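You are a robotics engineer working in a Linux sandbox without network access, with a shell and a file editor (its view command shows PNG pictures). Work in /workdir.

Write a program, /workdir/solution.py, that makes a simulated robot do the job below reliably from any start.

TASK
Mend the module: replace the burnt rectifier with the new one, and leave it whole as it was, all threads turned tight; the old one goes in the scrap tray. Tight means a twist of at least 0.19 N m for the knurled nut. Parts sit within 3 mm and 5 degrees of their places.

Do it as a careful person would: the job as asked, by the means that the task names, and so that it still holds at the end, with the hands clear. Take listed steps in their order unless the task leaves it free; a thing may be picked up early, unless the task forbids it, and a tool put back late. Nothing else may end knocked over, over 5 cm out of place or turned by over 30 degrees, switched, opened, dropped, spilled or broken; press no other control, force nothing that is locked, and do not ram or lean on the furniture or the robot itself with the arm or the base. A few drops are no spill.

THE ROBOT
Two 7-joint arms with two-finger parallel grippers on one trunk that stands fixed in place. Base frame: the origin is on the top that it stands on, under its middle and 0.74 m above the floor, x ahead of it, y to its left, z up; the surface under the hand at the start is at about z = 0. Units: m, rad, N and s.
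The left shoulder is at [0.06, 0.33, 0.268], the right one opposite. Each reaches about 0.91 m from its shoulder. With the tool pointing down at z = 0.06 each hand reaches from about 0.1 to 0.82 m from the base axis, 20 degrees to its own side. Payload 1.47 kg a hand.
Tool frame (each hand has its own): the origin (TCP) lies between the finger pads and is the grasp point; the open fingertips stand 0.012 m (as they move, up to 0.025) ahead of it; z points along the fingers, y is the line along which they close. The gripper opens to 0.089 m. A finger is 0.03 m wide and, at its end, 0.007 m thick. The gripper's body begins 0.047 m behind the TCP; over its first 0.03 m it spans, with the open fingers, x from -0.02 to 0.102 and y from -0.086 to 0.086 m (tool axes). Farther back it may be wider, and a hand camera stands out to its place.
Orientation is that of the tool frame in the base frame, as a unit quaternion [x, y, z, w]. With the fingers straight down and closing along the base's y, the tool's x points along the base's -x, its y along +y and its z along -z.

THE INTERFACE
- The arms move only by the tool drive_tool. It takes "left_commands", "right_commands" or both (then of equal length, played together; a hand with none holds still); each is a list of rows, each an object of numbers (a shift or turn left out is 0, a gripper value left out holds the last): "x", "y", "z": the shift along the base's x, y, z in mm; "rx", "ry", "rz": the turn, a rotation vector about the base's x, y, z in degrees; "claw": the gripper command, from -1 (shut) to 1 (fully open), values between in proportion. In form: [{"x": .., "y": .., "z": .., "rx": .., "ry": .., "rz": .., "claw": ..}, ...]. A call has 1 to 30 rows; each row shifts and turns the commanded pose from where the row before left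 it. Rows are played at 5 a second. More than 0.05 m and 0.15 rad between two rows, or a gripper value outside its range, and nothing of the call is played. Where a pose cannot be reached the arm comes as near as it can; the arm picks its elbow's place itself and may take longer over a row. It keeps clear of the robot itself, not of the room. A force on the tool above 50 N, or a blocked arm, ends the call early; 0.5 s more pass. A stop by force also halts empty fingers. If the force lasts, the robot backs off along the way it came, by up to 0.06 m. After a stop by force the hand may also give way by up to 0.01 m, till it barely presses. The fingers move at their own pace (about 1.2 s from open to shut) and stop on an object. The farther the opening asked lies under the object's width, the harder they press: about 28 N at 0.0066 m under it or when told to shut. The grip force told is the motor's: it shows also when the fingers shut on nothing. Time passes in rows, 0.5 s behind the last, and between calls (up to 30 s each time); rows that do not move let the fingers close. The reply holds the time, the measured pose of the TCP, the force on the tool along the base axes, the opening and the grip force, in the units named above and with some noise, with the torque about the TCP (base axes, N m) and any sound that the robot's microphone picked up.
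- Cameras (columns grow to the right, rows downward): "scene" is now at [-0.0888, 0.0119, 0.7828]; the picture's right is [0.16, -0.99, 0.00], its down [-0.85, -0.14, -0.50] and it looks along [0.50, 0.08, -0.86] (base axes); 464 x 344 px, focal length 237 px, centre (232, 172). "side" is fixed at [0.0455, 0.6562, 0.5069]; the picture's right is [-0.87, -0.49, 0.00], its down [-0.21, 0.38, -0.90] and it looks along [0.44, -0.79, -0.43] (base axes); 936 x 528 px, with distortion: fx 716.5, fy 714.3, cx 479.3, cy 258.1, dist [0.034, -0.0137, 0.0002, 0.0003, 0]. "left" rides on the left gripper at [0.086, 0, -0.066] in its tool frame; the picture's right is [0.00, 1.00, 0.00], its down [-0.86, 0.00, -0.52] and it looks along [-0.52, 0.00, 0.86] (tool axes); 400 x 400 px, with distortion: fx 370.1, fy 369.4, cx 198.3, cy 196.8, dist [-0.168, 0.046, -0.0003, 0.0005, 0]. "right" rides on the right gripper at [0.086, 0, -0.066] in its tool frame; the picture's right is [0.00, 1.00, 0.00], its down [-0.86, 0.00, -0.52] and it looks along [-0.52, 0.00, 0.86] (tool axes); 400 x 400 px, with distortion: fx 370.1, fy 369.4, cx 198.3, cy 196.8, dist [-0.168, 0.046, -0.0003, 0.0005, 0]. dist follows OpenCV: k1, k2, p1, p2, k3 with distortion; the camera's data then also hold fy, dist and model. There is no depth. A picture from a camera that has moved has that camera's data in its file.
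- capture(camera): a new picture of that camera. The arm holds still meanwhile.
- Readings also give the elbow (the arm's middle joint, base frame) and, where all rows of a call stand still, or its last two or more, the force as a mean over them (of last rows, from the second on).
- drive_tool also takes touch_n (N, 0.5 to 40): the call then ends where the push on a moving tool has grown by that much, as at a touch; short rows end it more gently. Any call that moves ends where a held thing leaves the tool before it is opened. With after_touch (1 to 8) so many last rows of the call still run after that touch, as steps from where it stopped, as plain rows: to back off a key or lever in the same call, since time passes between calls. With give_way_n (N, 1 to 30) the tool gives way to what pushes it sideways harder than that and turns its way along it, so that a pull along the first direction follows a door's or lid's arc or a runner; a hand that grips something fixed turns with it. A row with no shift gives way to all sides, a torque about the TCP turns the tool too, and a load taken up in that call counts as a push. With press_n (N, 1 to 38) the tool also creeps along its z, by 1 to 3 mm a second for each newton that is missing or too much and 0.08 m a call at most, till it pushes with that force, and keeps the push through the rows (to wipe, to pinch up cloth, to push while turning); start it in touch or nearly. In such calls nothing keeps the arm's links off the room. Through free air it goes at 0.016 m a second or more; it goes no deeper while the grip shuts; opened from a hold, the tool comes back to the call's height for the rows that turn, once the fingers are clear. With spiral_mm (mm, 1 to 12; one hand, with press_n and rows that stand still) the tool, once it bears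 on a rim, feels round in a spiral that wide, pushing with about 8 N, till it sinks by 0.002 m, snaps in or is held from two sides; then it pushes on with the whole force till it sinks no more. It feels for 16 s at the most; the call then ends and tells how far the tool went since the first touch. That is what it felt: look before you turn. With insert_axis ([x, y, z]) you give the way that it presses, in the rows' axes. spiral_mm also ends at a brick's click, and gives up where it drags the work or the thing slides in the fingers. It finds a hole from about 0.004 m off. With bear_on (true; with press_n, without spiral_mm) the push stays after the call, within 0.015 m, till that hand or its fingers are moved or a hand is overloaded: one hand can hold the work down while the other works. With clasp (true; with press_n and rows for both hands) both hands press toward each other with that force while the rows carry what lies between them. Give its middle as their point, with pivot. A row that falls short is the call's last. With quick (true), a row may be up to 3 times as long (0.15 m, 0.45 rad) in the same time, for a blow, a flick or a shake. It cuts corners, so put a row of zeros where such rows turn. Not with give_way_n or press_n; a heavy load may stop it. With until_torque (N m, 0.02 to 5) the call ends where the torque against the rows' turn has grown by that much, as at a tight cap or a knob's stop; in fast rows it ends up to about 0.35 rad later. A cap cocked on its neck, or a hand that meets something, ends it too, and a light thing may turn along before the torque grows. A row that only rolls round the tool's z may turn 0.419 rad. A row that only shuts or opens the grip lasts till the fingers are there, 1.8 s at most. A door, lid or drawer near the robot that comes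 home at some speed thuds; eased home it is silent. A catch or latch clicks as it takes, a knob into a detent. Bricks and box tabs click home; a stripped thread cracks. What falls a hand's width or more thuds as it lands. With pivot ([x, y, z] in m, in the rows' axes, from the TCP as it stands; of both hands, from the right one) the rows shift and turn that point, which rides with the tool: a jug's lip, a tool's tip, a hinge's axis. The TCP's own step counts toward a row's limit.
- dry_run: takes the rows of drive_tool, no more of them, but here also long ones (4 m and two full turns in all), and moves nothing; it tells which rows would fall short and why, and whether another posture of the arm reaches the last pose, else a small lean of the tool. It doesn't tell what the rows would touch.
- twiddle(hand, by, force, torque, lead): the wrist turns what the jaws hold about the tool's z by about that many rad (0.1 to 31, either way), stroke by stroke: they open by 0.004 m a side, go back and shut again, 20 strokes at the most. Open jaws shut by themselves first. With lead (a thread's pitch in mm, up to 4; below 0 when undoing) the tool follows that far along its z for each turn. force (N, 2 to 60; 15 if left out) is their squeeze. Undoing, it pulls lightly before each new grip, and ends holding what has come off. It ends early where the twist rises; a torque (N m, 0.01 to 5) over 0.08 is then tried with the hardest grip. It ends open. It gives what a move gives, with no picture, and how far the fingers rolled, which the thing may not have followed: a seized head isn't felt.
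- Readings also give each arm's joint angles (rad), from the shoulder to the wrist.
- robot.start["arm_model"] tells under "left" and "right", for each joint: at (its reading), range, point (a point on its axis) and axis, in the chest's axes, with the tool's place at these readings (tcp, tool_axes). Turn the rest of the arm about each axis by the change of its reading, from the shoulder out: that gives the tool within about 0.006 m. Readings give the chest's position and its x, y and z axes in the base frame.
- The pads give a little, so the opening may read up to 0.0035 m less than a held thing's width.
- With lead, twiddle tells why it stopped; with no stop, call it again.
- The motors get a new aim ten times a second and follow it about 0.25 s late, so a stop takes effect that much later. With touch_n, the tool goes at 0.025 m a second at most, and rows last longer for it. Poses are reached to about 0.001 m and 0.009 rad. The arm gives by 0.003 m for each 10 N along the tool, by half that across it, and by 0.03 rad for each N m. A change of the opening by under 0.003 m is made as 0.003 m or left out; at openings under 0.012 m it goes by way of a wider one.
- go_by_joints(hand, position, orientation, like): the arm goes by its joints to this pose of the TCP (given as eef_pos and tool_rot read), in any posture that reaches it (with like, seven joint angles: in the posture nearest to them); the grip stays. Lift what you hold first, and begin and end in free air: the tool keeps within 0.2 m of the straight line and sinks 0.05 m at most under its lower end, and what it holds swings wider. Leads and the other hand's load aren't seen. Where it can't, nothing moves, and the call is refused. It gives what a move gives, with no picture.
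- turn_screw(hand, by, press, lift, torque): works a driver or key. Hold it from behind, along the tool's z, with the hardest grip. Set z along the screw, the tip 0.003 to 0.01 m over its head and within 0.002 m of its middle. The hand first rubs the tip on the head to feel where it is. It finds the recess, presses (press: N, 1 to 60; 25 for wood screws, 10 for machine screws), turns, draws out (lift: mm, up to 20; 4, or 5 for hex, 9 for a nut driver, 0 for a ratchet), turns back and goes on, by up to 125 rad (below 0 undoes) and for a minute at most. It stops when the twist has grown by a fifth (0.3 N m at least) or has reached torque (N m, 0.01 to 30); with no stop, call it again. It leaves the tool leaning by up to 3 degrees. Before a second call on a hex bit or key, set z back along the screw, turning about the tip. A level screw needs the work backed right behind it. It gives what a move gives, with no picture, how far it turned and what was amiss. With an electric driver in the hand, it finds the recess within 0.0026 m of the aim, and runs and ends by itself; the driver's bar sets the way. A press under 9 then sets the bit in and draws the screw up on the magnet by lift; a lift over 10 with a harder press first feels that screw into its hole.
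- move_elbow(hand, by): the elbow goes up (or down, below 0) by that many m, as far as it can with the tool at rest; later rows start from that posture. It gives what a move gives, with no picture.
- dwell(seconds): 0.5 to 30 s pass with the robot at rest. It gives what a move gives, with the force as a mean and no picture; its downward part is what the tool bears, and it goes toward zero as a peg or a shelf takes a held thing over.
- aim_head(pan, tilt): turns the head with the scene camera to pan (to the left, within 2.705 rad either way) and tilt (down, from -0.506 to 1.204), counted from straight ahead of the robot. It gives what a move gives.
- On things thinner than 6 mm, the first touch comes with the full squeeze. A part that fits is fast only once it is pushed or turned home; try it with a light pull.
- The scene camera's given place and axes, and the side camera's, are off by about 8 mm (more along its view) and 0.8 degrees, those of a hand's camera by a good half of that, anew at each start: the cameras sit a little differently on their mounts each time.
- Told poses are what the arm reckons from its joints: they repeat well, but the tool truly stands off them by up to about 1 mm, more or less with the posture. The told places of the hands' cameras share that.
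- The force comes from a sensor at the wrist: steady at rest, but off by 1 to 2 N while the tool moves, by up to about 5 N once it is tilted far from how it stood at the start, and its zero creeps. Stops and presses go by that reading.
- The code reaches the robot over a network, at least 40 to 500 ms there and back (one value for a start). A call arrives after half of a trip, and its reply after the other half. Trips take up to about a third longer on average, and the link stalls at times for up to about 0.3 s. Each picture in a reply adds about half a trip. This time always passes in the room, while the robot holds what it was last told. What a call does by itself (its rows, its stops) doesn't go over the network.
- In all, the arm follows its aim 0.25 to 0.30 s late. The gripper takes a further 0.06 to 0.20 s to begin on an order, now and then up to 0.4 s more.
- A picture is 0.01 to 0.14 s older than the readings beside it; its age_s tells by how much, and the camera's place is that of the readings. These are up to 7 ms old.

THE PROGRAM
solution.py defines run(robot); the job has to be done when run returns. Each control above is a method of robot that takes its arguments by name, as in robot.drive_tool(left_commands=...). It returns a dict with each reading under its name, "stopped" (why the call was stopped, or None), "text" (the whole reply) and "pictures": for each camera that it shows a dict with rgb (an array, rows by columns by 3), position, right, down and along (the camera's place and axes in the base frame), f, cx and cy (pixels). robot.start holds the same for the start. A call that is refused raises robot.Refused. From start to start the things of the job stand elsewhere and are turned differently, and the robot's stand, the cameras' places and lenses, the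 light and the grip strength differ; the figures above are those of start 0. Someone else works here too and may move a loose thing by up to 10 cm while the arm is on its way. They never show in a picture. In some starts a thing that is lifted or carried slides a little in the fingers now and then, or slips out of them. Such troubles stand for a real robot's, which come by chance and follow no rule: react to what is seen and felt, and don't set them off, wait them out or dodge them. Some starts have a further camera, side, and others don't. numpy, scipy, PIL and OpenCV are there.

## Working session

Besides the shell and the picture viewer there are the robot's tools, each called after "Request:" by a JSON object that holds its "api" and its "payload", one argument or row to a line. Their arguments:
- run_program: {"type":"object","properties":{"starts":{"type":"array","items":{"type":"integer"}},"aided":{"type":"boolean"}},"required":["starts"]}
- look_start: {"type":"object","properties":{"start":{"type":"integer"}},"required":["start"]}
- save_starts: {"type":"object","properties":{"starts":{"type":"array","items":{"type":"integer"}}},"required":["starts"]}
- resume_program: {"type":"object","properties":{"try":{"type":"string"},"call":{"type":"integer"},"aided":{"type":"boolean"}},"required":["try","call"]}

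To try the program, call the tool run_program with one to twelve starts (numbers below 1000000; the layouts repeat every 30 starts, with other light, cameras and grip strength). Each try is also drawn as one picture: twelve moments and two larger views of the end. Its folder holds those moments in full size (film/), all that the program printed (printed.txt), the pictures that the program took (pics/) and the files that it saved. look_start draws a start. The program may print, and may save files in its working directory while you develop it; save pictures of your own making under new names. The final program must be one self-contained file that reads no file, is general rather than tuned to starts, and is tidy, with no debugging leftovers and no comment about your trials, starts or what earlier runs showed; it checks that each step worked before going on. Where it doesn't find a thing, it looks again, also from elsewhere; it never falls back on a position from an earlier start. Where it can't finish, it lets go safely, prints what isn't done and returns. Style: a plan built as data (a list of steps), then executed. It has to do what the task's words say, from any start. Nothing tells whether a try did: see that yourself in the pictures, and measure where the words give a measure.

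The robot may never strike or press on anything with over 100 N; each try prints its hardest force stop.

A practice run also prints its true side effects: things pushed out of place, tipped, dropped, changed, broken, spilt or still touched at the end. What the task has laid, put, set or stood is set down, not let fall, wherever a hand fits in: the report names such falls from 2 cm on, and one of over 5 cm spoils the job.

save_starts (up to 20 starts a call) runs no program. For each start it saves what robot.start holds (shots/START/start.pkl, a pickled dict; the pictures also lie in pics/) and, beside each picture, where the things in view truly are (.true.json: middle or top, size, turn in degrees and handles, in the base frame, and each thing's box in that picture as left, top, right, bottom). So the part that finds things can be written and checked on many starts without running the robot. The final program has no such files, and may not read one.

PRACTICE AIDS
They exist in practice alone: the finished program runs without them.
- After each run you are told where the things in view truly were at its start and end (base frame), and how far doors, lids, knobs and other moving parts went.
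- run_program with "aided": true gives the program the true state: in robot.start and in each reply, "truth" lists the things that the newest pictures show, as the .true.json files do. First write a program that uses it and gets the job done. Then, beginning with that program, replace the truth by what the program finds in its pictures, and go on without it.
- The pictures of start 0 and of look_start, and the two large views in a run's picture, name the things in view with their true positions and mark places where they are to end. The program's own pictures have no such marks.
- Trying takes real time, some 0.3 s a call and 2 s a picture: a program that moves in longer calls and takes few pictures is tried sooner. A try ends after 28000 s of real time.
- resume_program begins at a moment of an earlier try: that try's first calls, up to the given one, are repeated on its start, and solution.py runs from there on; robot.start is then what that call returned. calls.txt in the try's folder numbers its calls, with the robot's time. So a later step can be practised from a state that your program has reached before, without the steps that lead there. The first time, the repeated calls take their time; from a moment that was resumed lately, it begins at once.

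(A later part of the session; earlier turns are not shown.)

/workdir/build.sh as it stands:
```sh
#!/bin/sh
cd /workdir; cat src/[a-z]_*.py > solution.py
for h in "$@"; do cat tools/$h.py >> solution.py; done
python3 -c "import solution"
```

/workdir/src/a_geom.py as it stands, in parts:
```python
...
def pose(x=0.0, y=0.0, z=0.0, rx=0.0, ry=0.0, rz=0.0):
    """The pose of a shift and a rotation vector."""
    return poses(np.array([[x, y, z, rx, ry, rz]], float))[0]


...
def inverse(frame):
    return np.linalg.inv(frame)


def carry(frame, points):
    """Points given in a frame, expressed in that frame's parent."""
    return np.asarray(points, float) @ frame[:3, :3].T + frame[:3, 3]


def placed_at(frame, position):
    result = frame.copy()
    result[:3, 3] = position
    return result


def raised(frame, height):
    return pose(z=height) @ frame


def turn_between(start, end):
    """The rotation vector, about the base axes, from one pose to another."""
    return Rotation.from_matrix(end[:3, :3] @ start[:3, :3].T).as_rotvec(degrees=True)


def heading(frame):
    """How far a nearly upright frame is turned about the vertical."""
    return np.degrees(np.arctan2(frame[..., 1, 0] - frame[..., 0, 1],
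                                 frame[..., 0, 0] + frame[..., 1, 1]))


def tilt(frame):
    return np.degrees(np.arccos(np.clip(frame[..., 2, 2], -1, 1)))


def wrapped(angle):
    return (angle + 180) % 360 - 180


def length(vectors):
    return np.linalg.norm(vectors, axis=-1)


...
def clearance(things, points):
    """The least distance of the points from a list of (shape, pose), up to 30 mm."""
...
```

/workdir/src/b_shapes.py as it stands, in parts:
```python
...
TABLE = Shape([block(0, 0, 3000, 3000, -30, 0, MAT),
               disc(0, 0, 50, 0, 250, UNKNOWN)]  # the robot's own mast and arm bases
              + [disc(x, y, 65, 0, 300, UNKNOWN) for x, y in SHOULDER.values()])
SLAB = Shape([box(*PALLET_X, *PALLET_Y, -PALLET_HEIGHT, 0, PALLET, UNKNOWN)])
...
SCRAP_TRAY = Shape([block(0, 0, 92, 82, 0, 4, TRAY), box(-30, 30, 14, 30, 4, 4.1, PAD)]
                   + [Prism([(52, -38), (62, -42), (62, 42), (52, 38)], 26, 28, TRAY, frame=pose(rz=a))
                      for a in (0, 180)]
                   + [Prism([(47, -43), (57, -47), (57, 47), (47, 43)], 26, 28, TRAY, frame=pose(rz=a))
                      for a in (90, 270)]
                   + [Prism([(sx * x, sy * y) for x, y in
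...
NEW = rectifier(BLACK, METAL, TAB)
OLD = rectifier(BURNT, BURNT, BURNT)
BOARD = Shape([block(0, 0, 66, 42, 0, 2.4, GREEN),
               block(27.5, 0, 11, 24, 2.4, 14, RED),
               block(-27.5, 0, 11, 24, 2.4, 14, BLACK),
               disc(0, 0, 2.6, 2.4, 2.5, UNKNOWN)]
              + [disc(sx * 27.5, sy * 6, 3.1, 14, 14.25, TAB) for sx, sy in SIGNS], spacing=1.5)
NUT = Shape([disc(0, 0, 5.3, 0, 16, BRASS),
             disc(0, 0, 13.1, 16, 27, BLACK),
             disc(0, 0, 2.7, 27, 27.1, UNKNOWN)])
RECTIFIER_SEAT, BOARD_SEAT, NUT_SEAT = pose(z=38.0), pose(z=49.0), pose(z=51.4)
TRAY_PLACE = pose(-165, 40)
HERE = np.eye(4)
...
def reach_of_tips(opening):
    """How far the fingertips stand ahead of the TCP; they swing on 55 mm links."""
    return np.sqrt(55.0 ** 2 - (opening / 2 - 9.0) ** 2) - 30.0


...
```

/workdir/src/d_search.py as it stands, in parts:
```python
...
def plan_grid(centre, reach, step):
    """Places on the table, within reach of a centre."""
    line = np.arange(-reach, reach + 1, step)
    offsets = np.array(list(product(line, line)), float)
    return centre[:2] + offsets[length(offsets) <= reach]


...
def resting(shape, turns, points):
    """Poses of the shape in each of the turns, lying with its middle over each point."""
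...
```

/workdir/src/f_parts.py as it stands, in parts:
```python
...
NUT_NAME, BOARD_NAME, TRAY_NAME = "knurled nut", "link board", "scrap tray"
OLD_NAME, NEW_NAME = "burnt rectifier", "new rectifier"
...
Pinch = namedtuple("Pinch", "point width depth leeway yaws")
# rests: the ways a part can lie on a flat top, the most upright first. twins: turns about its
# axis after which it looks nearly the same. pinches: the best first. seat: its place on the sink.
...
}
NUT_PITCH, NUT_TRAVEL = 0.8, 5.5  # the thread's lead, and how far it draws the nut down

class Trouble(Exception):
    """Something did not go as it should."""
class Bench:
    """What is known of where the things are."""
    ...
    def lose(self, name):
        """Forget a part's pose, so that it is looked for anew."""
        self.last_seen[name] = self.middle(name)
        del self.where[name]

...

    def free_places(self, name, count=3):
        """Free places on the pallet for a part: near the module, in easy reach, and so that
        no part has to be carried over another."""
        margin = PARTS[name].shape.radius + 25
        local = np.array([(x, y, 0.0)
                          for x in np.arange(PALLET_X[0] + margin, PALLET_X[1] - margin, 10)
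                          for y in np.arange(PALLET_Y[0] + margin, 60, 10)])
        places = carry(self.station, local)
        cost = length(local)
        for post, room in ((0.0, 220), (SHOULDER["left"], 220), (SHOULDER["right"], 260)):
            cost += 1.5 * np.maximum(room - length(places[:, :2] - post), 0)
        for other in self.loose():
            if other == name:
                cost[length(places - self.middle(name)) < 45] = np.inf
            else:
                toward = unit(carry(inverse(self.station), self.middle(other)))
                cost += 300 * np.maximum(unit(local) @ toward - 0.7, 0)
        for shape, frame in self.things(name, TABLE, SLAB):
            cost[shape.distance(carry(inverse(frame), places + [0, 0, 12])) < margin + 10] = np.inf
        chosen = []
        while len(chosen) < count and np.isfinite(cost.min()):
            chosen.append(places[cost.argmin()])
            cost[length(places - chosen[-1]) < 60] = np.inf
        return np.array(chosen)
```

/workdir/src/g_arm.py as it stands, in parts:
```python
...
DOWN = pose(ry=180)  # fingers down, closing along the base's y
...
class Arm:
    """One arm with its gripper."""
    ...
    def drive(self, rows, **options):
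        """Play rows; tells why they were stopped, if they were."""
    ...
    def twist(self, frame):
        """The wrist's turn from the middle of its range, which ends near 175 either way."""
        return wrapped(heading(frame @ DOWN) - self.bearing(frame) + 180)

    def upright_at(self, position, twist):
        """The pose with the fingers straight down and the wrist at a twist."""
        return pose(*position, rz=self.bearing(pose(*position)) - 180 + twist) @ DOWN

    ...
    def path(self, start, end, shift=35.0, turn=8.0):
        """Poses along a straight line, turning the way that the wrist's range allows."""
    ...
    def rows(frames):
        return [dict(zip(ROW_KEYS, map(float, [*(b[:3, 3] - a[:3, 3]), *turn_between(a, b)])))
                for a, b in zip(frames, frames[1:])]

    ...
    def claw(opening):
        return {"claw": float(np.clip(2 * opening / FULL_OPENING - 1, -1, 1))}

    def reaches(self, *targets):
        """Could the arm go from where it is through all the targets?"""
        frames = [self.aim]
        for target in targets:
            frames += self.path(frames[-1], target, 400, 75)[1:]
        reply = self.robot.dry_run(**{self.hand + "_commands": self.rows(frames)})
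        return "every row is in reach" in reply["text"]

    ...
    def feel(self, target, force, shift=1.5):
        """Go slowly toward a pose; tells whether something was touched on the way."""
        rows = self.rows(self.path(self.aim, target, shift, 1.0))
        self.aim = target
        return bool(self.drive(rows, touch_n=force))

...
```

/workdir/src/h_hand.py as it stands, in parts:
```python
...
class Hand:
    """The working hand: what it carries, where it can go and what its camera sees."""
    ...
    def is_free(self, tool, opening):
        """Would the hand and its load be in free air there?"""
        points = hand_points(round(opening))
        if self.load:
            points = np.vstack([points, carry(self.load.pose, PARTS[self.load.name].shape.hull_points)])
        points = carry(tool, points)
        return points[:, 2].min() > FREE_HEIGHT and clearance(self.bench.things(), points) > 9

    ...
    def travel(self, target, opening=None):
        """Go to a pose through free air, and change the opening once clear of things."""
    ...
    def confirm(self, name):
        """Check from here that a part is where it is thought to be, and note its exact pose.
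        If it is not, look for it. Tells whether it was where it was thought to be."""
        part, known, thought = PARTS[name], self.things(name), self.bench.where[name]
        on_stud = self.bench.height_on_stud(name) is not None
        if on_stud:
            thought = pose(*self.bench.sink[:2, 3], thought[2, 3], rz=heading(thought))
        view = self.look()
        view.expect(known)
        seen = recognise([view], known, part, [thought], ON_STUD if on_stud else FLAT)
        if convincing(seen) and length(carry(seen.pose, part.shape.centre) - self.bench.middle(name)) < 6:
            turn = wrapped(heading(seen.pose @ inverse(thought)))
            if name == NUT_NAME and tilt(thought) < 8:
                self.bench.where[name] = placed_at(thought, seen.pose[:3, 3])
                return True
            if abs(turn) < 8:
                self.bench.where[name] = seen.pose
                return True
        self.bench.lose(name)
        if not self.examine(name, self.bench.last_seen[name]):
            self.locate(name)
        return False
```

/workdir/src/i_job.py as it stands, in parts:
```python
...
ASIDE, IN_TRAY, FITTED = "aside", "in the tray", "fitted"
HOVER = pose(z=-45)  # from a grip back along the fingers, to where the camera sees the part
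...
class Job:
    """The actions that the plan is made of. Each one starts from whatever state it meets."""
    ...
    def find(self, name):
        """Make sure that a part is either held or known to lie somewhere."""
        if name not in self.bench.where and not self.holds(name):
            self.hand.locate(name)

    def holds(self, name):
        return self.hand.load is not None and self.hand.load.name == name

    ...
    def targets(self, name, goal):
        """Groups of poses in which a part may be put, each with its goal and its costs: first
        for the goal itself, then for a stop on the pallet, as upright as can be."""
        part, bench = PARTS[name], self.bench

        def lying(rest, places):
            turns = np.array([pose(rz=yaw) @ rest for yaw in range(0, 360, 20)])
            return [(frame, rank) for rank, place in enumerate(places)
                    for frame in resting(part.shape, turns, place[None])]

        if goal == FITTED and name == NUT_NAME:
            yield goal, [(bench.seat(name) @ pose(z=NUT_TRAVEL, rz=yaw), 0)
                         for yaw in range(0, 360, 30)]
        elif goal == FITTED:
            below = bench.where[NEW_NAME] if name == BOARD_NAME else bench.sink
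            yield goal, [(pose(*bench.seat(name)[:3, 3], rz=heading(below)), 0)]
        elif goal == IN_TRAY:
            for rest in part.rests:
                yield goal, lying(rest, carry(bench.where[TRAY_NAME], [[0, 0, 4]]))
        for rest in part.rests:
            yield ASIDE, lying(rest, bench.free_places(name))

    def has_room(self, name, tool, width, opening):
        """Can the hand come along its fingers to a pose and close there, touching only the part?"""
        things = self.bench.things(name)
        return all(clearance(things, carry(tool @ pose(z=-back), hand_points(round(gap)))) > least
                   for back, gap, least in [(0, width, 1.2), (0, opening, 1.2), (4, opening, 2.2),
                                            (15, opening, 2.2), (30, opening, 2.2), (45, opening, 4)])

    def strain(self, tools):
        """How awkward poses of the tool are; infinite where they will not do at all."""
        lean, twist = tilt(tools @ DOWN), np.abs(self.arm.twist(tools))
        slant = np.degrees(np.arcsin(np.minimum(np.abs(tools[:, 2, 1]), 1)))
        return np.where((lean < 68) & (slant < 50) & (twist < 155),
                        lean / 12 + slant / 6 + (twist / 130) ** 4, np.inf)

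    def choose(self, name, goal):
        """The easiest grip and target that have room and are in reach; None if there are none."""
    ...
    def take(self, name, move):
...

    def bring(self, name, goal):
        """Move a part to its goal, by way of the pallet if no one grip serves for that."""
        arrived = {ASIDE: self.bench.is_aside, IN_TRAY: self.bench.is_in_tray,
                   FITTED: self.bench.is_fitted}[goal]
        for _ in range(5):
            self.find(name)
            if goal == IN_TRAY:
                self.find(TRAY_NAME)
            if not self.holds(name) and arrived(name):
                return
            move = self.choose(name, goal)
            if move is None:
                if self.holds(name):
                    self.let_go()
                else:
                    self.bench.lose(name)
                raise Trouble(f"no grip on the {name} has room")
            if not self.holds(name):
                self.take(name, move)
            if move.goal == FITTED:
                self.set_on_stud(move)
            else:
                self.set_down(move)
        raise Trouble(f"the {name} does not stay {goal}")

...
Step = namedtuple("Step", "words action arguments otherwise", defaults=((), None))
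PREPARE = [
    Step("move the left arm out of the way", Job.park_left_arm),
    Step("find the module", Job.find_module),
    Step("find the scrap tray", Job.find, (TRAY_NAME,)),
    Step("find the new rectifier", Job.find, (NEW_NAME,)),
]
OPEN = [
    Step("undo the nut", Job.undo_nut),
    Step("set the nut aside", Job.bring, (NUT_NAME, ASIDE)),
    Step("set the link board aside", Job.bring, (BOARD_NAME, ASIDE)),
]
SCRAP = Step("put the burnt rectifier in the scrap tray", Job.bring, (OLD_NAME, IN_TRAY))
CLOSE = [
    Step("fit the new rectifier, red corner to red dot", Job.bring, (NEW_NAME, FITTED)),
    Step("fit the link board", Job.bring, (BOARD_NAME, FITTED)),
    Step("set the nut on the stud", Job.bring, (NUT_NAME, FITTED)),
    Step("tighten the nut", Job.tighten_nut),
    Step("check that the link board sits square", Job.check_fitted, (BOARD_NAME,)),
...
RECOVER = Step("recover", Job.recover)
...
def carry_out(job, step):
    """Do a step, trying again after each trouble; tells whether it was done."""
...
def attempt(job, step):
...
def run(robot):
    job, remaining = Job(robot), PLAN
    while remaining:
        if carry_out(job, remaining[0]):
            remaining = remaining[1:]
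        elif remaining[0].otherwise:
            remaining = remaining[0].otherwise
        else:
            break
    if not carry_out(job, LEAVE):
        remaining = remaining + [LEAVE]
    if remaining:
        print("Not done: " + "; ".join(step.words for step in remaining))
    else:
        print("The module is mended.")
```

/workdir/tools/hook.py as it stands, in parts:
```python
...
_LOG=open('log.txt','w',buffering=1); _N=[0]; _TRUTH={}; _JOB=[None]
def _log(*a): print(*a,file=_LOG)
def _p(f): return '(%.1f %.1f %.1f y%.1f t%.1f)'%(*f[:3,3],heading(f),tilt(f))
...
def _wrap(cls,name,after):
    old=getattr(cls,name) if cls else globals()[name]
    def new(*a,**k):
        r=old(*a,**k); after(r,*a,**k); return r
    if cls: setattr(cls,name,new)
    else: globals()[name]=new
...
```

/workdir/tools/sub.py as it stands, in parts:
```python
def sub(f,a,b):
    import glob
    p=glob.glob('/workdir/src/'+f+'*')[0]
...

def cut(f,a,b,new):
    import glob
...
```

```bash
cd /workdir; cat tools/sub.py; cat > /tmp/e1.py <<'EOF'
exec(open('/workdir/tools/sub.py').read())
cut('f_','# rests: the ways','NUT_PITCH, NUT_TRAVEL','''# rests: the ways a part can lie on a flat top. stops: groups of turns in which it may be set down,
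# the most upright first; from a slanting one it sinks into the rest before it. twins: turns about
# its axis after which it looks nearly the same. pinches: the best first. seat: its place on the sink.
Part = namedtuple("Part", "shape rests stops twins pinches seat")


def tipped(tilts, step):
    """For each tilt, the turns that lay a part over toward its sides, a step apart."""
    return [[pose(rx=angle) @ pose(rz=side) for side in range(0, 360 if angle % 180 else 1, step)]
            for angle in tilts]


BLOCK_RESTS, BLOCK_STOPS = sum(tipped((0, 90, 180), 90), []), tipped((0, 40, 90, 180), 90)
BLOCK_PINCHES = [Pinch((0, 0, 5.5), 28.6, 3.0, 18, range(0, 360, 90))]
HEAD_PINCH = Pinch((0, 0, 21.5), 26.2, 3.0, 12, range(0, 360, 15))
BOARD_PINCHES = [Pinch((0, 0, 8), 66.0, 4.5, 18, (90, 270))] + [
    Pinch((x, 0, z), width, 3.0, 12, yaws) for x in (-27.5, 27.5)
    for z, width, yaws in ((8, 24.0, (0, 180)), (8, 11.0, (90, 270)), (0, 42.0, (0, 180)))]
PARTS = {
    NUT_NAME: Part(NUT, sum(tipped((0, 67, 90, 180), 360), []), tipped((0, 67, 90, 115, 180), 45),
                   (), [HEAD_PINCH], NUT_SEAT),
    BOARD_NAME: Part(BOARD, [HERE, pose(rx=180)], tipped((0, 30, 60, 70, 180), 90),
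                     (180,), BOARD_PINCHES, BOARD_SEAT),
    OLD_NAME: Part(OLD, BLOCK_RESTS, BLOCK_STOPS, (), BLOCK_PINCHES, RECTIFIER_SEAT),
    NEW_NAME: Part(NEW, BLOCK_RESTS, BLOCK_STOPS, (90, 180, 270), BLOCK_PINCHES, RECTIFIER_SEAT),
    TRAY_NAME: Part(SCRAP_TRAY, [HERE], [], (90, 180, 270), [], None),
}
''')
sub('i_','''        def lying(rest, places):
            turns = np.array([pose(rz=yaw) @ rest for yaw in range(0, 360, 20)])''','''        def lying(stops, places):
            turns = np.array([pose(rz=yaw) @ stop for stop in stops for yaw in range(0, 360, 20)])''')
sub('i_','''            for rest in part.rests:
                yield goal, lying(rest, carry(bench.where[TRAY_NAME], [[0, 0, 4]]))
        for rest in part.rests:
            yield ASIDE, lying(rest, bench.free_places(name))''','''            for stops in part.stops:
                yield goal, lying(stops, carry(bench.where[TRAY_NAME], [[0, 0, 4]]))
        for stops in part.stops:
            yield ASIDE, lying(stops, bench.free_places(name))''')
cut('h_','''            turn = wrapped(heading(seen.pose @ inverse(thought)))''','''        self.bench.lose(name)
        if not self.examine''','''            found = seen.pose
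            if name == NUT_NAME and on_stud:
                found = placed_at(thought, found[:3, 3])
            elif name == NUT_NAME:  # it is round, so its turn about its own axis does not show
                found = found @ pose(rz=heading(inverse(found) @ thought))
            if length(turn_between(thought, found)) < 8:
                self.bench.where[name] = found
                return True
''')
sub('i_','''    def bring(self, name, goal):''','''    def slide_out(self, name):
        """Lay the shut fingers on a part that is hemmed in, and draw it into the open."""
        arm, way, middle = self.arm, self.bench.way_out(name), self.bench.middle(name)
        points = carry(self.bench.where[name], PARTS[name].shape.hull_points)
        along = np.degrees(np.arctan2(way[1], way[0]))
        options = []
        for place, turn in product(plan_grid(middle, 36, 4), range(0, 360, 90)):
            tool = pose(*place, rz=along + turn) @ DOWN
            x, y, _ = carry(inverse(tool), points).T
            under = points[(np.abs(x) < 13) & (np.abs(y) < 5)]
            if len(under) > 20 and abs(arm.twist(tool)) < 150:
                touch = under[under[:, 2].argmax()]
                cost = length((touch - middle)[:2]) + length(place - touch[:2]) / 2 + turn % 180 / 15
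                options.append((cost, raised(tool, touch[2] + reach_of_tips(0))))
        for _, tool in sorted(options, key=lambda option: option[0]):
            ends = tool, pose(*way) @ tool
            if all(self.has_room(name, end, 0, 0) for end in ends) and arm.reaches(*ends):
                self.hand.travel(raised(tool, 15), 0)
                arm.feel(raised(tool, -4), 3, shift=1)
                arm.drive(arm.rows(arm.path(*ends, shift=2)), press_n=4)
                arm.aim = arm.tool
                arm.move(arm.tool @ HOVER, shift=10)
                break
        self.bench.lose(name)

    def bring(self, name, goal):''')
sub('i_','''                else:
                    self.bench.lose(name)
                raise Trouble(f"no grip on the {name} has room")''','''                else:
                    self.slide_out(name)
                raise Trouble(f"no grip on the {name} had room")''')
sub('f_','''    def free_places(self, name, count=3):''','''    def way_out(self, name):
        """The level shift that would give a part the most room."""
        things = self.things(name, TABLE, SLAB)
        points = carry(self.where[name], PARTS[name].shape.hull_points)
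        now = min(clearance(things, points), 1.0)

        def gain(way):
            rooms = np.array([clearance(things, points + share * way) for share in (0.15, 0.5, 1)])
            return np.where(rooms > now - 1, rooms, 20 * (rooms - now)).sum()

        return max((carry(pose(rz=angle), [far, 0, 0])
                    for far in (20, 40) for angle in range(0, 360, 15)), key=gain)

    def free_places(self, name, count=3):''')
EOF
python3 /tmp/e1.py
cat > tools/x_stress.py <<'EOF'


# ---- practice only: drop parts round the module on purpose to exercise the recoveries
import random as _rnd
_rnd.seed(int(_time.time()*1000))
_wrap(Bench,'way_out',lambda r,b,n:_log(' SLIDE',n,_p(b.where[n]),np.round(r)))
_DEAD=set(); _TILT=0.25
def _drop(job,name):
    job.find(name)
    if not job.holds(name):
        move=job.choose(name,ASIDE); job.take(name,move)
    arm,hand,b=job.arm,job.hand,job.bench
    for _ in range(50):
        a,r=_rnd.uniform(150,390),_rnd.uniform(5,95)
        p=carry(b.sink@pose(rz=a),[r,0,_rnd.uniform(66,80)])
        lean=_rnd.uniform(-40,40) if _rnd.random()<_TILT else 0
        tool=arm.upright_at(p,_rnd.uniform(-120,120))@pose(ry=lean)
        tool=raised(tool,p[2]-carry(tool@hand.load.pose,PARTS[name].shape.corners)[:,2].min())
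        if hand.is_free(raised(tool,8),arm.opening+12) and arm.reaches(tool): break
    hand.travel(tool); v=_rnd.choice([0,8,20])*carry(pose(rz=a),[1,0,0])*_rnd.choice([-1,1]); v=dict(x=v[0],y=v[1])
    arm.drive([{**v,**arm.claw(arm.opening+14)},v,v,{},{}]); arm.aim=arm.tool
    _log('DROP',name,'r%.0f a%.0f lean%.0f'%(r,a,lean))
def _stress(job,names,count):
    for i in range(count):
        live=[n for n in names if n not in _DEAD]
        if not live: break
        name=live[i%len(live)]; c0=_CALLS[0]
        try: _drop(job,name)
        except Exception as e: _log('harness',repr(e)); attempt(job,RECOVER); continue
        attempt(job,RECOVER)
        if name==OLD_NAME: ok=carry_out(job,SCRAP)
        else: ok=carry_out(job,Step('aside '+name,Job.bring,(name,ASIDE)))
        _log('RESULT',name,ok,_CALLS[0]-c0)
        if not ok: _DEAD.add(name)
def _s(*n): return Step('stress',_stress,n)
PLAN=PREPARE+OPEN+[SCRAP,_s([NEW_NAME,NUT_NAME,BOARD_NAME,OLD_NAME],12)]+CLOSE
_print0=print
def print(*a,**k):
    if str(a[0]).startswith(('Not done','The module')): _print0(str(a[0])[:70])
    else: _log('!!',*a)
EOF
./build.sh hook x_stress; rm -f log.txt
```

```text
def sub(f,a,b):
    import glob
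    p=glob.glob('/workdir/src/'+f+'*')[0]
    s=open(p).read(); assert s.count(a)==1,(f,a,s.count(a)); open(p,'w').write(s.replace(a,b))

def cut(f,a,b,new):
    import glob
    p=glob.glob('/workdir/src/'+f+'*')[0]; s=open(p).read(); i=s.index(a); j=s.index(b,i); open(p,'w').write(s[:i]+new+s[j:])
```

```bash
cd /workdir; cat > tools/t12.py <<'EOF'
import sys,time,pickle; sys.path.insert(0,'/workdir')
import glob
src=''.join(open(f).read() for f in sorted(glob.glob('/workdir/src/[a-z]_*.py'))); exec(src)
class R:
    start=pickle.load(open(glob.glob('/workdir/shots/0/start.pkl')[0],'rb'))
Arm.reaches=lambda s,*t:True
Hand.mind_elbow=lambda s:None
job=Job(R); st=pose(363,-20,15,rz=-90); job.bench=Bench(st); job.hand=Hand(job.arm,job.bench); job.bench.where[TRAY_NAME]=st@TRAY_PLACE
def p(f): return '(%.0f %.0f %.0f y%.0f t%.0f)'%(*f[:3,3],heading(f),tilt(f))
for name,turns in [(NEW_NAME,BLOCK_RESTS[1:]),(NUT_NAME,[pose(rx=t)@pose(rz=s) for t in (67,90,180) for s in (0,20)]),(BOARD_NAME,[pose(rx=180)])]:
  for turn in turns:
    for yaw in (0,70,200):
        f=resting(PARTS[name].shape,(pose(rz=yaw)@turn)[None],np.array([[330,-150,15.]]))[0]
        job.bench.where[name]=f; t=time.time(); m=job.choose(name,ASIDE)
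        print(name,p(f),'->',None if m is None else (p(m.target),'w',m.width,'take lean %.0f put lean %.0f'%(tilt(f@m.grip@DOWN),tilt(m.target@m.grip@DOWN))),'%.1fs'%(time.time()-t))
        del job.bench.where[name]
EOF
python3 tools/t12.py
```

```text
new rectifier (330 -140 29 y0 t90) -> ('(248 -11 24 y20 t40)', 'w', np.float64(28.6), 'take lean 10 put lean 40') 0.4s
new rectifier (320 -146 29 y70 t90) -> ('(244 -19 24 y100 t40)', 'w', np.float64(28.6), 'take lean 40 put lean 10') 0.2s
new rectifier (334 -160 29 y-160 t90) -> ('(255 -23 24 y-140 t40)', 'w', np.float64(28.6), 'take lean 40 put lean 10') 0.2s
new rectifier (330 -140 29 y90 t90) -> ('(249 -12 24 y110 t40)', 'w', np.float64(28.6), 'take lean 10 put lean 40') 0.2s
new rectifier (320 -146 29 y160 t90) -> ('(244 -19 24 y-170 t40)', 'w', np.float64(28.6), 'take lean 40 put lean 10') 0.2s
new rectifier (334 -160 29 y-70 t90) -> ('(255 -23 24 y-50 t40)', 'w', np.float64(28.6), 'take lean 40 put lean 10') 0.2s
new rectifier (330 -140 29 y180 t90) -> ('(249 -11 24 y-160 t40)', 'w', np.float64(28.6), 'take lean 10 put lean 40') 0.2s
new rectifier (320 -146 29 y-110 t90) -> ('(244 -19 24 y-80 t40)', 'w', np.float64(28.6), 'take lean 40 put lean 10') 0.2s
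new rectifier (334 -160 29 y20 t90) -> ('(255 -23 24 y40 t40)', 'w', np.float64(28.6), 'take lean 40 put lean 10') 0.2s
new rectifier (330 -140 29 y-90 t90) -> ('(248 -11 24 y-70 t40)', 'w', np.float64(28.6), 'take lean 10 put lean 40') 0.2s
new rectifier (320 -146 29 y-20 t90) -> ('(244 -19 24 y10 t40)', 'w', np.float64(28.6), 'take lean 40 put lean 10') 0.2s
new rectifier (334 -160 29 y110 t90) -> ('(255 -23 24 y130 t40)', 'w', np.float64(28.6), 'take lean 40 put lean 10') 0.2s
new rectifier (330 -150 36 y0 t180) -> ('(247 -8 29 y20 t90)', 'w', np.float64(28.6), 'take lean 50 put lean 40') 0.4s
new rectifier (330 -150 36 y0 t180) -> ('(251 -7 29 y-90 t90)', 'w', np.float64(28.6), 'take lean 50 put lean 40') 0.4s
new rectifier (330 -150 36 y0 t180) -> ('(254 -8 29 y70 t90)', 'w', np.float64(28.6), 'take lean 50 put lean 40') 0.3s
knurled nut (330 -138 21 y0 t67) -> ('(257 -24 15 y20 t0)', 'w', np.float64(26.2), 'take lean 27 put lean 40') 0.4s
knurled nut (318 -146 21 y70 t67) -> ('(257 -24 15 y100 t0)', 'w', np.float64(26.2), 'take lean 37 put lean 30') 0.3s
knurled nut (334 -162 21 y-160 t67) -> ('(257 -24 15 y-140 t0)', 'w', np.float64(26.2), 'take lean 37 put lean 30') 0.2s
knurled nut (330 -138 21 y20 t67) -> ('(257 -24 15 y40 t0)', 'w', np.float64(26.2), 'take lean 37 put lean 30') 0.2s
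knurled nut (318 -146 21 y90 t67) -> ('(257 -24 15 y120 t0)', 'w', np.float64(26.2), 'take lean 37 put lean 30') 0.2s
knurled nut (334 -162 21 y-140 t67) -> ('(257 -24 15 y-120 t0)', 'w', np.float64(26.2), 'take lean 37 put lean 30') 0.2s
knurled nut (330 -136 28 y0 t90) -> ('(257 -24 15 y60 t0)', 'w', np.float64(26.2), 'take lean 40 put lean 50') 0.2s
knurled nut (317 -145 28 y70 t90) -> ('(257 -24 15 y120 t0)', 'w', np.float64(26.2), 'take lean 40 put lean 50') 0.2s
knurled nut (335 -163 28 y-160 t90) -> ('(257 -24 15 y180 t0)', 'w', np.float64(26.2), 'take lean 40 put lean 50') 0.2s
knurled nut (330 -136 28 y20 t90) -> ('(257 -24 15 y60 t0)', 'w', np.float64(26.2), 'take lean 30 put lean 60') 0.2s
knurled nut (317 -145 28 y90 t90) -> ('(257 -24 15 y140 t0)', 'w', np.float64(26.2), 'take lean 30 put lean 60') 0.2s
knurled nut (335 -163 28 y-140 t90) -> ('(257 -24 15 y-160 t0)', 'w', np.float64(26.2), 'take lean 30 put lean 60') 0.2s
knurled nut (330 -150 42 y0 t180) -> ('(253 -35 38 y-65 t115)', 'w', np.float64(26.2), 'take lean 0 put lean 65') 6.5s
knurled nut (330 -150 42 y0 t180) -> ('(249 -33 38 y-175 t115)', 'w', np.float64(26.2), 'take lean 0 put lean 65') 6.8s
knurled nut (330 -150 42 y0 t180) -> ('(257 -36 38 y135 t115)', 'w', np.float64(26.2), 'take lean 0 put lean 65') 7.1s
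knurled nut (330 -150 42 y0 t180) -> ('(249 -33 38 y-85 t115)', 'w', np.float64(26.2), 'take lean 0 put lean 65') 6.5s
knurled nut (330 -150 42 y0 t180) -> ('(246 -30 38 y165 t115)', 'w', np.float64(26.2), 'take lean 0 put lean 65') 6.2s
knurled nut (330 -150 42 y90 t180) -> ('(253 -35 38 y115 t115)', 'w', np.float64(26.2), 'take lean 0 put lean 65') 7.5s
link board (330 -150 29 y0 t180) -> ('(242 -20 46 y-130 t70)', 'w', np.float64(42.0), 'take lean 60 put lean 50') 2.7s
link board (330 -150 29 y0 t180) -> ('(235 -18 46 y-70 t70)', 'w', np.float64(42.0), 'take lean 60 put lean 50') 2.7s
link board (330 -150 29 y0 t180) -> ('(238 -25 29 y0 t180)', 'w', np.float64(42.0), 'take lean 0 put lean 0') 2.6s
```

```bash
cd /workdir; python3 - <<'EOF'
exec(open('/workdir/tools/sub.py').read())
sub('i_',"lean / 12 + slant / 6 + (twist / 130) ** 4","lean / 15 + (lean / 40) ** 3 + slant / 6 + (twist / 130) ** 4")
EOF
./build.sh hook x_stress; rm -f log.txt
```

```text
(no output)
```

Request:
{"api": "run_program", "payload": {
  "starts": [2,9,18,5],
  "aided": true
}}

```text
start 2: the program crashed; ended at 0 s after 0 calls; force stops 0; side effects: none; picture: runs/018_start2/film.png
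truly, at the start (base frame, m): new rectifier middle [0.435, -0.025, 0.026], turned 164.0 degrees; link board middle [0.363, -0.02, 0.071], turned -90.0 degrees; knurled nut middle [0.363, -0.02, 0.08], turned -90.0 degrees; burnt rectifier middle [0.363, -0.02, 0.063], turned -90.0 degrees; scrap tray top [0.403, 0.145, 0.019], turned -90.0 degrees; heat sink middle [0.363, -0.02, 0.047], turned -90.0 degrees; scrap tray middle [0.403, 0.145, 0.029], turned -90.0 degrees; leaflet middle [0.614, -0.02, 0.148], turned -90.0 degrees; rework pallet middle [0.443, -0.02, 0.016], turned -90.0 degrees
truly, at the end (base frame, m): new rectifier middle [0.435, -0.025, 0.026], turned 164.0 degrees; link board middle [0.363, -0.02, 0.071], turned -90.0 degrees; knurled nut middle [0.363, -0.02, 0.08], turned -90.0 degrees; burnt rectifier middle [0.363, -0.02, 0.063], turned -90.0 degrees; scrap tray top [0.403, 0.145, 0.019], turned -90.0 degrees; heat sink middle [0.363, -0.02, 0.047], turned -90.0 degrees; scrap tray middle [0.403, 0.145, 0.029], turned -90.0 degrees; leaflet middle [0.614, -0.02, 0.148], turned -90.0 degrees; rework pallet middle [0.443, -0.02, 0.016], turned -90.0 degrees
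ne 1808, in print
    else: _log('!!',*a)
          ~~~~^^^^^^^^^
  File "solution.py", line 1713, in _log
    def _log(*a): print(*a,file=_LOG)
                  ~~~~~^^^^^^^^^^^^^^
  File "solution.py", line 1808, in print
    else: _log('!!',*a)
          ~~~~^^^^^^^^^
  File "solution.py", line 1713, in _log
    def _log(*a): print(*a,file=_LOG)
                  ~~~~~^^^^^^^^^^^^^^
  File "solution.py", line 1808, in print
    else: _log('!!',*a)
          ~~~~^^^^^^^^^
  File "solution.py", line 1713, in _log
    def _log(*a): print(*a,file=_LOG)
                  ~~~~~^^^^^^^^^^^^^^
  File "solution.py", line 1808, in print
    else: _log('!!',*a)
          ~~~~^^^^^^^^^
  File "solution.py", line 1713, in _log
    def _log(*a): print(*a,file=_LOG)
                  ~~~~~^^^^^^^^^^^^^^
  File "solution.py", line 1808, in print
    else: _log('!!',*a)
          ~~~~^^^^^^^^^
  File "solution.py", line 1713, in _log
    def _log(*a): print(*a,file=_LOG)
                  ~~~~~^^^^^^^^^^^^^^
  File "solution.py", line 1808, in print
    else: _log('!!',*a)
          ~~~~^^^^^^^^^
  File "solution.py", line 1713, in _log
    def _log(*a): print(*a,file=_LOG)
                  ~~~~~^^^^^^^^^^^^^^
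  File "solution.py", line 1808, in print
    else: _log('!!',*a)
          ~~~~^^^^^^^^^
RecursionError: maximum recursion depth exceeded

During handling of the above exception, another exception occurred:

Traceback (most recent call last):
  File "solution.py", line 1768, in run
    finally: _log('elbow',np.min(_ELB,0),np.max(_ELB,0),'pics',_N[0],'calls',_CALLS[0])
                          ~~~~~~^^^^^^^^
ValueError: zero-size array to reduction operation minimum which has no identity

start 9: the program crashed; ended at 0 s after 0 calls; force stops 0; side effects: none; picture: runs/018_start9/film.png
truly, at the start (base frame, m): new rectifier middle [0.18, -0.152, 0.026], turned -33.0 degrees; link board middle [0.263, 0.03, 0.071], turned -90.0 degrees; knurled nut middle [0.263, 0.03, 0.08], turned -90.0 degrees; burnt rectifier middle [0.263, 0.03, 0.063], turned -90.0 degrees; scrap tray top [0.303, 0.195, 0.019], turned -90.0 degrees; scrap tray middle [0.303, 0.195, 0.029], turned -90.0 degrees; leaflet middle [0.514, 0.03, 0.148], turned -90.0 degrees; heat sink middle [0.263, 0.03, 0.047], turned -90.0 degrees; rework pallet middle [0.343, 0.03, 0.016], turned -90.0 degrees
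truly, at the end (base frame, m): new rectifier middle [0.18, -0.152, 0.026], turned -33.0 degrees; link board middle [0.263, 0.03, 0.071], turned -90.0 degrees; knurled nut middle [0.263, 0.03, 0.08], turned -90.0 degrees; burnt rectifier middle [0.263, 0.03, 0.063], turned -90.0 degrees; scrap tray top [0.303, 0.195, 0.019], turned -90.0 degrees; scrap tray middle [0.303, 0.195, 0.029], turned -90.0 degrees; leaflet middle [0.514, 0.03, 0.148], turned -90.0 degrees; heat sink middle [0.263, 0.03, 0.047], turned -90.0 degrees; rework pallet middle [0.343, 0.03, 0.016], turned -90.0 degrees
ne 1808, in print
    else: _log('!!',*a)
          ~~~~^^^^^^^^^
  File "solution.py", line 1713, in _log
    def _log(*a): print(*a,file=_LOG)
                  ~~~~~^^^^^^^^^^^^^^
  File "solution.py", line 1808, in print
    else: _log('!!',*a)
          ~~~~^^^^^^^^^
  File "solution.py", line 1713, in _log
    def _log(*a): print(*a,file=_LOG)
                  ~~~~~^^^^^^^^^^^^^^
  File "solution.py", line 1808, in print
    else: _log('!!',*a)
          ~~~~^^^^^^^^^
  File "solution.py", line 1713, in _log
    def _log(*a): print(*a,file=_LOG)
                  ~~~~~^^^^^^^^^^^^^^
  File "solution.py", line 1808, in print
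    else: _log('!!',*a)
          ~~~~^^^^^^^^^
  File "solution.py", line 1713, in _log
    def _log(*a): print(*a,file=_LOG)
                  ~~~~~^^^^^^^^^^^^^^
  File "solution.py", line 1808, in print
    else: _log('!!',*a)
          ~~~~^^^^^^^^^
  File "solution.py", line 1713, in _log
    def _log(*a): print(*a,file=_LOG)
                  ~~~~~^^^^^^^^^^^^^^
  File "solution.py", line 1808, in print
    else: _log('!!',*a)
          ~~~~^^^^^^^^^
  File "solution.py", line 1713, in _log
    def _log(*a): print(*a,file=_LOG)
                  ~~~~~^^^^^^^^^^^^^^
  File "solution.py", line 1808, in print
    else: _log('!!',*a)
          ~~~~^^^^^^^^^
RecursionError: maximum recursion depth exceeded

During handling of the above exception, another exception occurred:

Traceback (most recent call last):
  File "solution.py", line 1768, in run
    finally: _log('elbow',np.min(_ELB,0),np.max(_ELB,0),'pics',_N[0],'calls',_CALLS[0])
                          ~~~~~~^^^^^^^^
ValueError: zero-size array to reduction operation minimum which has no identity

start 18: the program crashed; ended at 0 s after 0 calls; force stops 0; side effects: none; picture: runs/018_start18/film.png
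truly, at the start (base frame, m): new rectifier middle [0.27, -0.249, 0.026], turned 60.0 degrees; link board middle [0.263, -0.02, 0.071], turned -90.0 degrees; knurled nut middle [0.263, -0.02, 0.08], turned -90.0 degrees; burnt rectifier middle [0.263, -0.02, 0.063], turned -90.0 degrees; scrap tray top [0.303, 0.145, 0.019], turned -90.0 degrees; leaflet middle [0.514, -0.02, 0.148], turned -90.0 degrees; scrap tray middle [0.303, 0.145, 0.029], turned -90.0 degrees; heat sink middle [0.263, -0.02, 0.047], turned -90.0 degrees; rework pallet middle [0.343, -0.02, 0.016], turned -90.0 degrees
truly, at the end (base frame, m): new rectifier middle [0.27, -0.249, 0.026], turned 60.0 degrees; link board middle [0.263, -0.02, 0.071], turned -90.0 degrees; knurled nut middle [0.263, -0.02, 0.08], turned -90.0 degrees; burnt rectifier middle [0.263, -0.02, 0.063], turned -90.0 degrees; scrap tray top [0.303, 0.145, 0.019], turned -90.0 degrees; leaflet middle [0.514, -0.02, 0.148], turned -90.0 degrees; scrap tray middle [0.303, 0.145, 0.029], turned -90.0 degrees; heat sink middle [0.263, -0.02, 0.047], turned -90.0 degrees; rework pallet middle [0.343, -0.02, 0.016], turned -90.0 degrees
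ne 1808, in print
    else: _log('!!',*a)
          ~~~~^^^^^^^^^
  File "solution.py", line 1713, in _log
    def _log(*a): print(*a,file=_LOG)
                  ~~~~~^^^^^^^^^^^^^^
  File "solution.py", line 1808, in print
    else: _log('!!',*a)
          ~~~~^^^^^^^^^
  File "solution.py", line 1713, in _log
    def _log(*a): print(*a,file=_LOG)
                  ~~~~~^^^^^^^^^^^^^^
  File "solution.py", line 1808, in print
    else: _log('!!',*a)
          ~~~~^^^^^^^^^
  File "solution.py", line 1713, in _log
    def _log(*a): print(*a,file=_LOG)
                  ~~~~~^^^^^^^^^^^^^^
  File "solution.py", line 1808, in print
    else: _log('!!',*a)
          ~~~~^^^^^^^^^
  File "solution.py", line 1713, in _log
    def _log(*a): print(*a,file=_LOG)
                  ~~~~~^^^^^^^^^^^^^^
  File "solution.py", line 1808, in print
    else: _log('!!',*a)
          ~~~~^^^^^^^^^
  File "solution.py", line 1713, in _log
    def _log(*a): print(*a,file=_LOG)
                  ~~~~~^^^^^^^^^^^^^^
  File "solution.py", line 1808, in print
    else: _log('!!',*a)
          ~~~~^^^^^^^^^
  File "solution.py", line 1713, in _log
    def _log(*a): print(*a,file=_LOG)
                  ~~~~~^^^^^^^^^^^^^^
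  File "solution.py", line 1808, in print
    else: _log('!!',*a)
          ~~~~^^^^^^^^^
RecursionError: maximum recursion depth exceeded

During handling of the above exception, another exception occurred:

Traceback (most recent call last):
  File "solution.py", line 1768, in run
    finally: _log('elbow',np.min(_ELB,0),np.max(_ELB,0),'pics',_N[0],'calls',_CALLS[0])
                          ~~~~~~^^^^^^^^
ValueError: zero-size array to reduction operation minimum which has no identity

start 5: the program crashed; ended at 0 s after 0 calls; force stops 0; side effects: none; picture: runs/018_start5/film.png
truly, at the start (base frame, m): new rectifier middle [0.402, -0.116, 0.026], turned 153.0 degrees; link board middle [0.313, -0.02, 0.071], turned -90.0 degrees; knurled nut middle [0.313, -0.02, 0.08], turned -90.0 degrees; burnt rectifier middle [0.313, -0.02, 0.063], turned -90.0 degrees; scrap tray top [0.353, 0.145, 0.019], turned -90.0 degrees; leaflet middle [0.564, -0.02, 0.148], turned -90.0 degrees; scrap tray middle [0.353, 0.145, 0.029], turned -90.0 degrees; heat sink middle [0.313, -0.02, 0.047], turned -90.0 degrees; rework pallet middle [0.393, -0.02, 0.016], turned -90.0 degrees
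truly, at the end (base frame, m): new rectifier middle [0.402, -0.116, 0.026], turned 153.0 degrees; link board middle [0.313, -0.02, 0.071], turned -90.0 degrees; knurled nut middle [0.313, -0.02, 0.08], turned -90.0 degrees; burnt rectifier middle [0.313, -0.02, 0.063], turned -90.0 degrees; scrap tray top [0.353, 0.145, 0.019], turned -90.0 degrees; leaflet middle [0.564, -0.02, 0.148], turned -90.0 degrees; scrap tray middle [0.353, 0.145, 0.029], turned -90.0 degrees; heat sink middle [0.313, -0.02, 0.047], turned -90.0 degrees; rework pallet middle [0.393, -0.02, 0.016], turned -90.0 degrees
ne 1808, in print
    else: _log('!!',*a)
          ~~~~^^^^^^^^^
  File "solution.py", line 1713, in _log
    def _log(*a): print(*a,file=_LOG)
                  ~~~~~^^^^^^^^^^^^^^
  File "solution.py", line 1808, in print
    else: _log('!!',*a)
          ~~~~^^^^^^^^^
  File "solution.py", line 1713, in _log
    def _log(*a): print(*a,file=_LOG)
                  ~~~~~^^^^^^^^^^^^^^
  File "solution.py", line 1808, in print
    else: _log('!!',*a)
          ~~~~^^^^^^^^^
  File "solution.py", line 1713, in _log
    def _log(*a): print(*a,file=_LOG)
                  ~~~~~^^^^^^^^^^^^^^
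  File "solution.py", line 1808, in print
    else: _log('!!',*a)
          ~~~~^^^^^^^^^
  File "solution.py", line 1713, in _log
    def _log(*a): print(*a,file=_LOG)
                  ~~~~~^^^^^^^^^^^^^^
  File "solution.py", line 1808, in print
    else: _log('!!',*a)
          ~~~~^^^^^^^^^
  File "solution.py", line 1713, in _log
    def _log(*a): print(*a,file=_LOG)
                  ~~~~~^^^^^^^^^^^^^^
  File "solution.py", line 1808, in print
    else: _log('!!',*a)
          ~~~~^^^^^^^^^
  File "solution.py", line 1713, in _log
    def _log(*a): print(*a,file=_LOG)
                  ~~~~~^^^^^^^^^^^^^^
  File "solution.py", line 1808, in print
    else: _log('!!',*a)
          ~~~~^^^^^^^^^
RecursionError: maximum recursion depth exceeded

During handling of the above exception, another exception occurred:

Traceback (most recent call last):
  File "solution.py", line 1768, in run
    finally: _log('elbow',np.min(_ELB,0),np.max(_ELB,0),'pics',_N[0],'calls',_CALLS[0])
                          ~~~~~~^^^^^^^^
ValueError: zero-size array to reduction operation minimum which has no identity
```

```bash
cd /workdir; python3 - <<'EOF'
s=open('tools/hook.py').read().replace("def _log(*a): print(*a,file=_LOG)","def _log(*a): _LOG.write(' '.join(map(str,a))+'\\n')"); open('tools/hook.py','w').write(s)
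EOF
cat > tools/smoke.py <<'EOF'
import sys,pickle,runpy,os
os.makedirs('/tmp/smoke',exist_ok=True); os.chdir('/tmp/smoke')
class Stop(BaseException): pass
class R:
    start=pickle.load(open('/workdir/shots/0/start.pkl','rb'))
    class Refused(Exception): pass
    n=0
    def __getattr__(s,n):
        def f(**k):
            R.n+=1
            if R.n>1: raise R.Refused('smoke')
            return dict(R.start,stopped='smoke',text='')
        return f
runpy.run_path('/workdir/solution.py')['run'](R()); print('smoke ok')
EOF
cat > build.sh <<'EOF'
#!/bin/sh
cd /workdir; cat src/[a-z]_*.py > solution.py
for h in "$@"; do cat tools/$h.py >> solution.py; done
python3 tools/smoke.py 2>&1 | tail -2
python3 -m pyflakes solution.py 2>/dev/null | grep -v redefinition | head
EOF
./build.sh hook x_stress; rm -f log.txt
```

```text
Not done: move the left arm out of the way; find the module; find the 
smoke ok
```

Request:
{"api": "run_program", "payload": {
  "starts": [2,9,18,5],
  "aided": true
}}

```text
start 2: the program ran to its end; ended at 1400 s after 767 calls; force stops 0; side effects: none; picture: runs/019_start2/film.png
truly, at the start (base frame, m): new rectifier middle [0.435, -0.025, 0.026], turned 164.0 degrees; link board middle [0.363, -0.02, 0.071], turned -90.0 degrees; knurled nut middle [0.363, -0.02, 0.08], turned -90.0 degrees; burnt rectifier middle [0.363, -0.02, 0.063], turned -90.0 degrees; scrap tray top [0.403, 0.145, 0.019], turned -90.0 degrees; heat sink middle [0.363, -0.02, 0.047], turned -90.0 degrees; scrap tray middle [0.403, 0.145, 0.029], turned -90.0 degrees; leaflet middle [0.614, -0.02, 0.148], turned -90.0 degrees; rework pallet middle [0.443, -0.02, 0.016], turned -90.0 degrees
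truly, at the end (base frame, m): new rectifier middle [0.328, -0.006, 0.064], turned 52.0 degrees; link board middle [0.367, -0.164, 0.022], turned -20.0 degrees; knurled nut middle [0.278, -0.046, 0.027], turned 106.0 degrees; burnt rectifier middle [0.25, 0.013, 0.026], turned -174.0 degrees; scrap tray top [0.403, 0.145, 0.019], turned -90.0 degrees; heat sink middle [0.363, -0.02, 0.047], turned -90.0 degrees; rework pallet middle [0.443, -0.02, 0.016], turned -90.0 degrees; scrap tray middle [0.403, 0.145, 0.029], turned -90.0 degrees; leaflet middle [0.614, -0.02, 0.148], turned -90.0 degrees; blue plug middle [0.332, 0.685, 0.007], turned -90.0 degrees
Not done: fit the new rectifier, red corner to red dot; fit the link b

start 9: the program ran to its end; ended at 1133 s after 674 calls; force stops 0; side effects: rs nut is still touched; picture: runs/019_start9/film.png
truly, at the start (base frame, m): new rectifier middle [0.18, -0.152, 0.026], turned -33.0 degrees; link board middle [0.263, 0.03, 0.071], turned -90.0 degrees; knurled nut middle [0.263, 0.03, 0.08], turned -90.0 degrees; burnt rectifier middle [0.263, 0.03, 0.063], turned -90.0 degrees; scrap tray top [0.303, 0.195, 0.019], turned -90.0 degrees; scrap tray middle [0.303, 0.195, 0.029], turned -90.0 degrees; leaflet middle [0.514, 0.03, 0.148], turned -90.0 degrees; heat sink middle [0.263, 0.03, 0.047], turned -90.0 degrees; rework pallet middle [0.343, 0.03, 0.016], turned -90.0 degrees
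truly, at the end (base frame, m): new rectifier middle [0.17, 0.152, 0.026], turned 179.0 degrees; link board middle [0.268, -0.114, 0.022], turned -100.0 degrees; knurled nut middle [0.186, -0.094, 0.103], turned -132.0 degrees; burnt rectifier middle [0.303, 0.199, 0.03], turned -60.0 degrees; scrap tray top [0.303, 0.2, 0.019], turned -90.0 degrees; heat sink middle [0.263, 0.03, 0.047], turned -90.0 degrees; rework pallet middle [0.343, 0.03, 0.016], turned -90.0 degrees; scrap tray middle [0.303, 0.2, 0.029], turned -90.0 degrees; leaflet middle [0.514, 0.03, 0.148], turned -90.0 degrees; blue plug middle [0.232, 0.735, 0.007], turned -90.0 degrees
Not done: fit the new rectifier, red corner to red dot; fit the link b

start 18: the program ran to its end; ended at 623 s after 331 calls; force stops 0; side effects: none; picture: runs/019_start18/film.png
truly, at the start (base frame, m): new rectifier middle [0.27, -0.249, 0.026], turned 60.0 degrees; link board middle [0.263, -0.02, 0.071], turned -90.0 degrees; knurled nut middle [0.263, -0.02, 0.08], turned -90.0 degrees; burnt rectifier middle [0.263, -0.02, 0.063], turned -90.0 degrees; scrap tray top [0.303, 0.145, 0.019], turned -90.0 degrees; leaflet middle [0.514, -0.02, 0.148], turned -90.0 degrees; scrap tray middle [0.303, 0.145, 0.029], turned -90.0 degrees; heat sink middle [0.263, -0.02, 0.047], turned -90.0 degrees; rework pallet middle [0.343, -0.02, 0.016], turned -90.0 degrees
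truly, at the end (base frame, m): new rectifier middle [0.209, -0.147, 0.026], turned -19.0 degrees; link board middle [0.317, -0.164, 0.022], turned -120.0 degrees; knurled nut middle [0.15, -0.052, 0.027], turned 114.0 degrees; burnt rectifier middle [0.303, 0.146, 0.03], turned -80.0 degrees; scrap tray top [0.303, 0.145, 0.019], turned -90.0 degrees; heat sink middle [0.263, -0.02, 0.047], turned -90.0 degrees; rework pallet middle [0.343, -0.02, 0.016], turned -90.0 degrees; scrap tray middle [0.303, 0.145, 0.029], turned -90.0 degrees; leaflet middle [0.514, -0.02, 0.148], turned -90.0 degrees; blue plug middle [0.232, 0.685, 0.007], turned -90.0 degrees; test meter middle [0.462, 0.72, 0.07], turned -90.0 degrees
Not done: fit the new rectifier, red corner to red dot; fit the link b

start 5: the program ran to its end; ended at 2035 s after 1385 calls; force stops 0; side effects: none; picture: runs/019_start5/film.png
truly, at the start (base frame, m): new rectifier middle [0.402, -0.116, 0.026], turned 153.0 degrees; link board middle [0.313, -0.02, 0.071], turned -90.0 degrees; knurled nut middle [0.313, -0.02, 0.08], turned -90.0 degrees; burnt rectifier middle [0.313, -0.02, 0.063], turned -90.0 degrees; scrap tray top [0.353, 0.145, 0.019], turned -90.0 degrees; leaflet middle [0.564, -0.02, 0.148], turned -90.0 degrees; scrap tray middle [0.353, 0.145, 0.029], turned -90.0 degrees; heat sink middle [0.313, -0.02, 0.047], turned -90.0 degrees; rework pallet middle [0.393, -0.02, 0.016], turned -90.0 degrees
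truly, at the end (base frame, m): new rectifier middle [0.209, 0.069, 0.026], turned 60.0 degrees; link board middle [0.347, -0.164, 0.022], turned 41.0 degrees; knurled nut middle [0.2, -0.072, 0.027], turned -84.0 degrees; burnt rectifier middle [0.354, 0.148, 0.03], turned 40.0 degrees; scrap tray top [0.353, 0.145, 0.019], turned -90.0 degrees; heat sink middle [0.313, -0.019, 0.047], turned -90.0 degrees; rework pallet middle [0.393, -0.02, 0.016], turned -90.0 degrees; scrap tray middle [0.353, 0.145, 0.029], turned -90.0 degrees; leaflet middle [0.564, -0.02, 0.148], turned -90.0 degrees; blue plug middle [0.282, 0.685, 0.007], turned -90.0 degrees
Not done: fit the new rectifier, red corner to red dot; fit the link b
```

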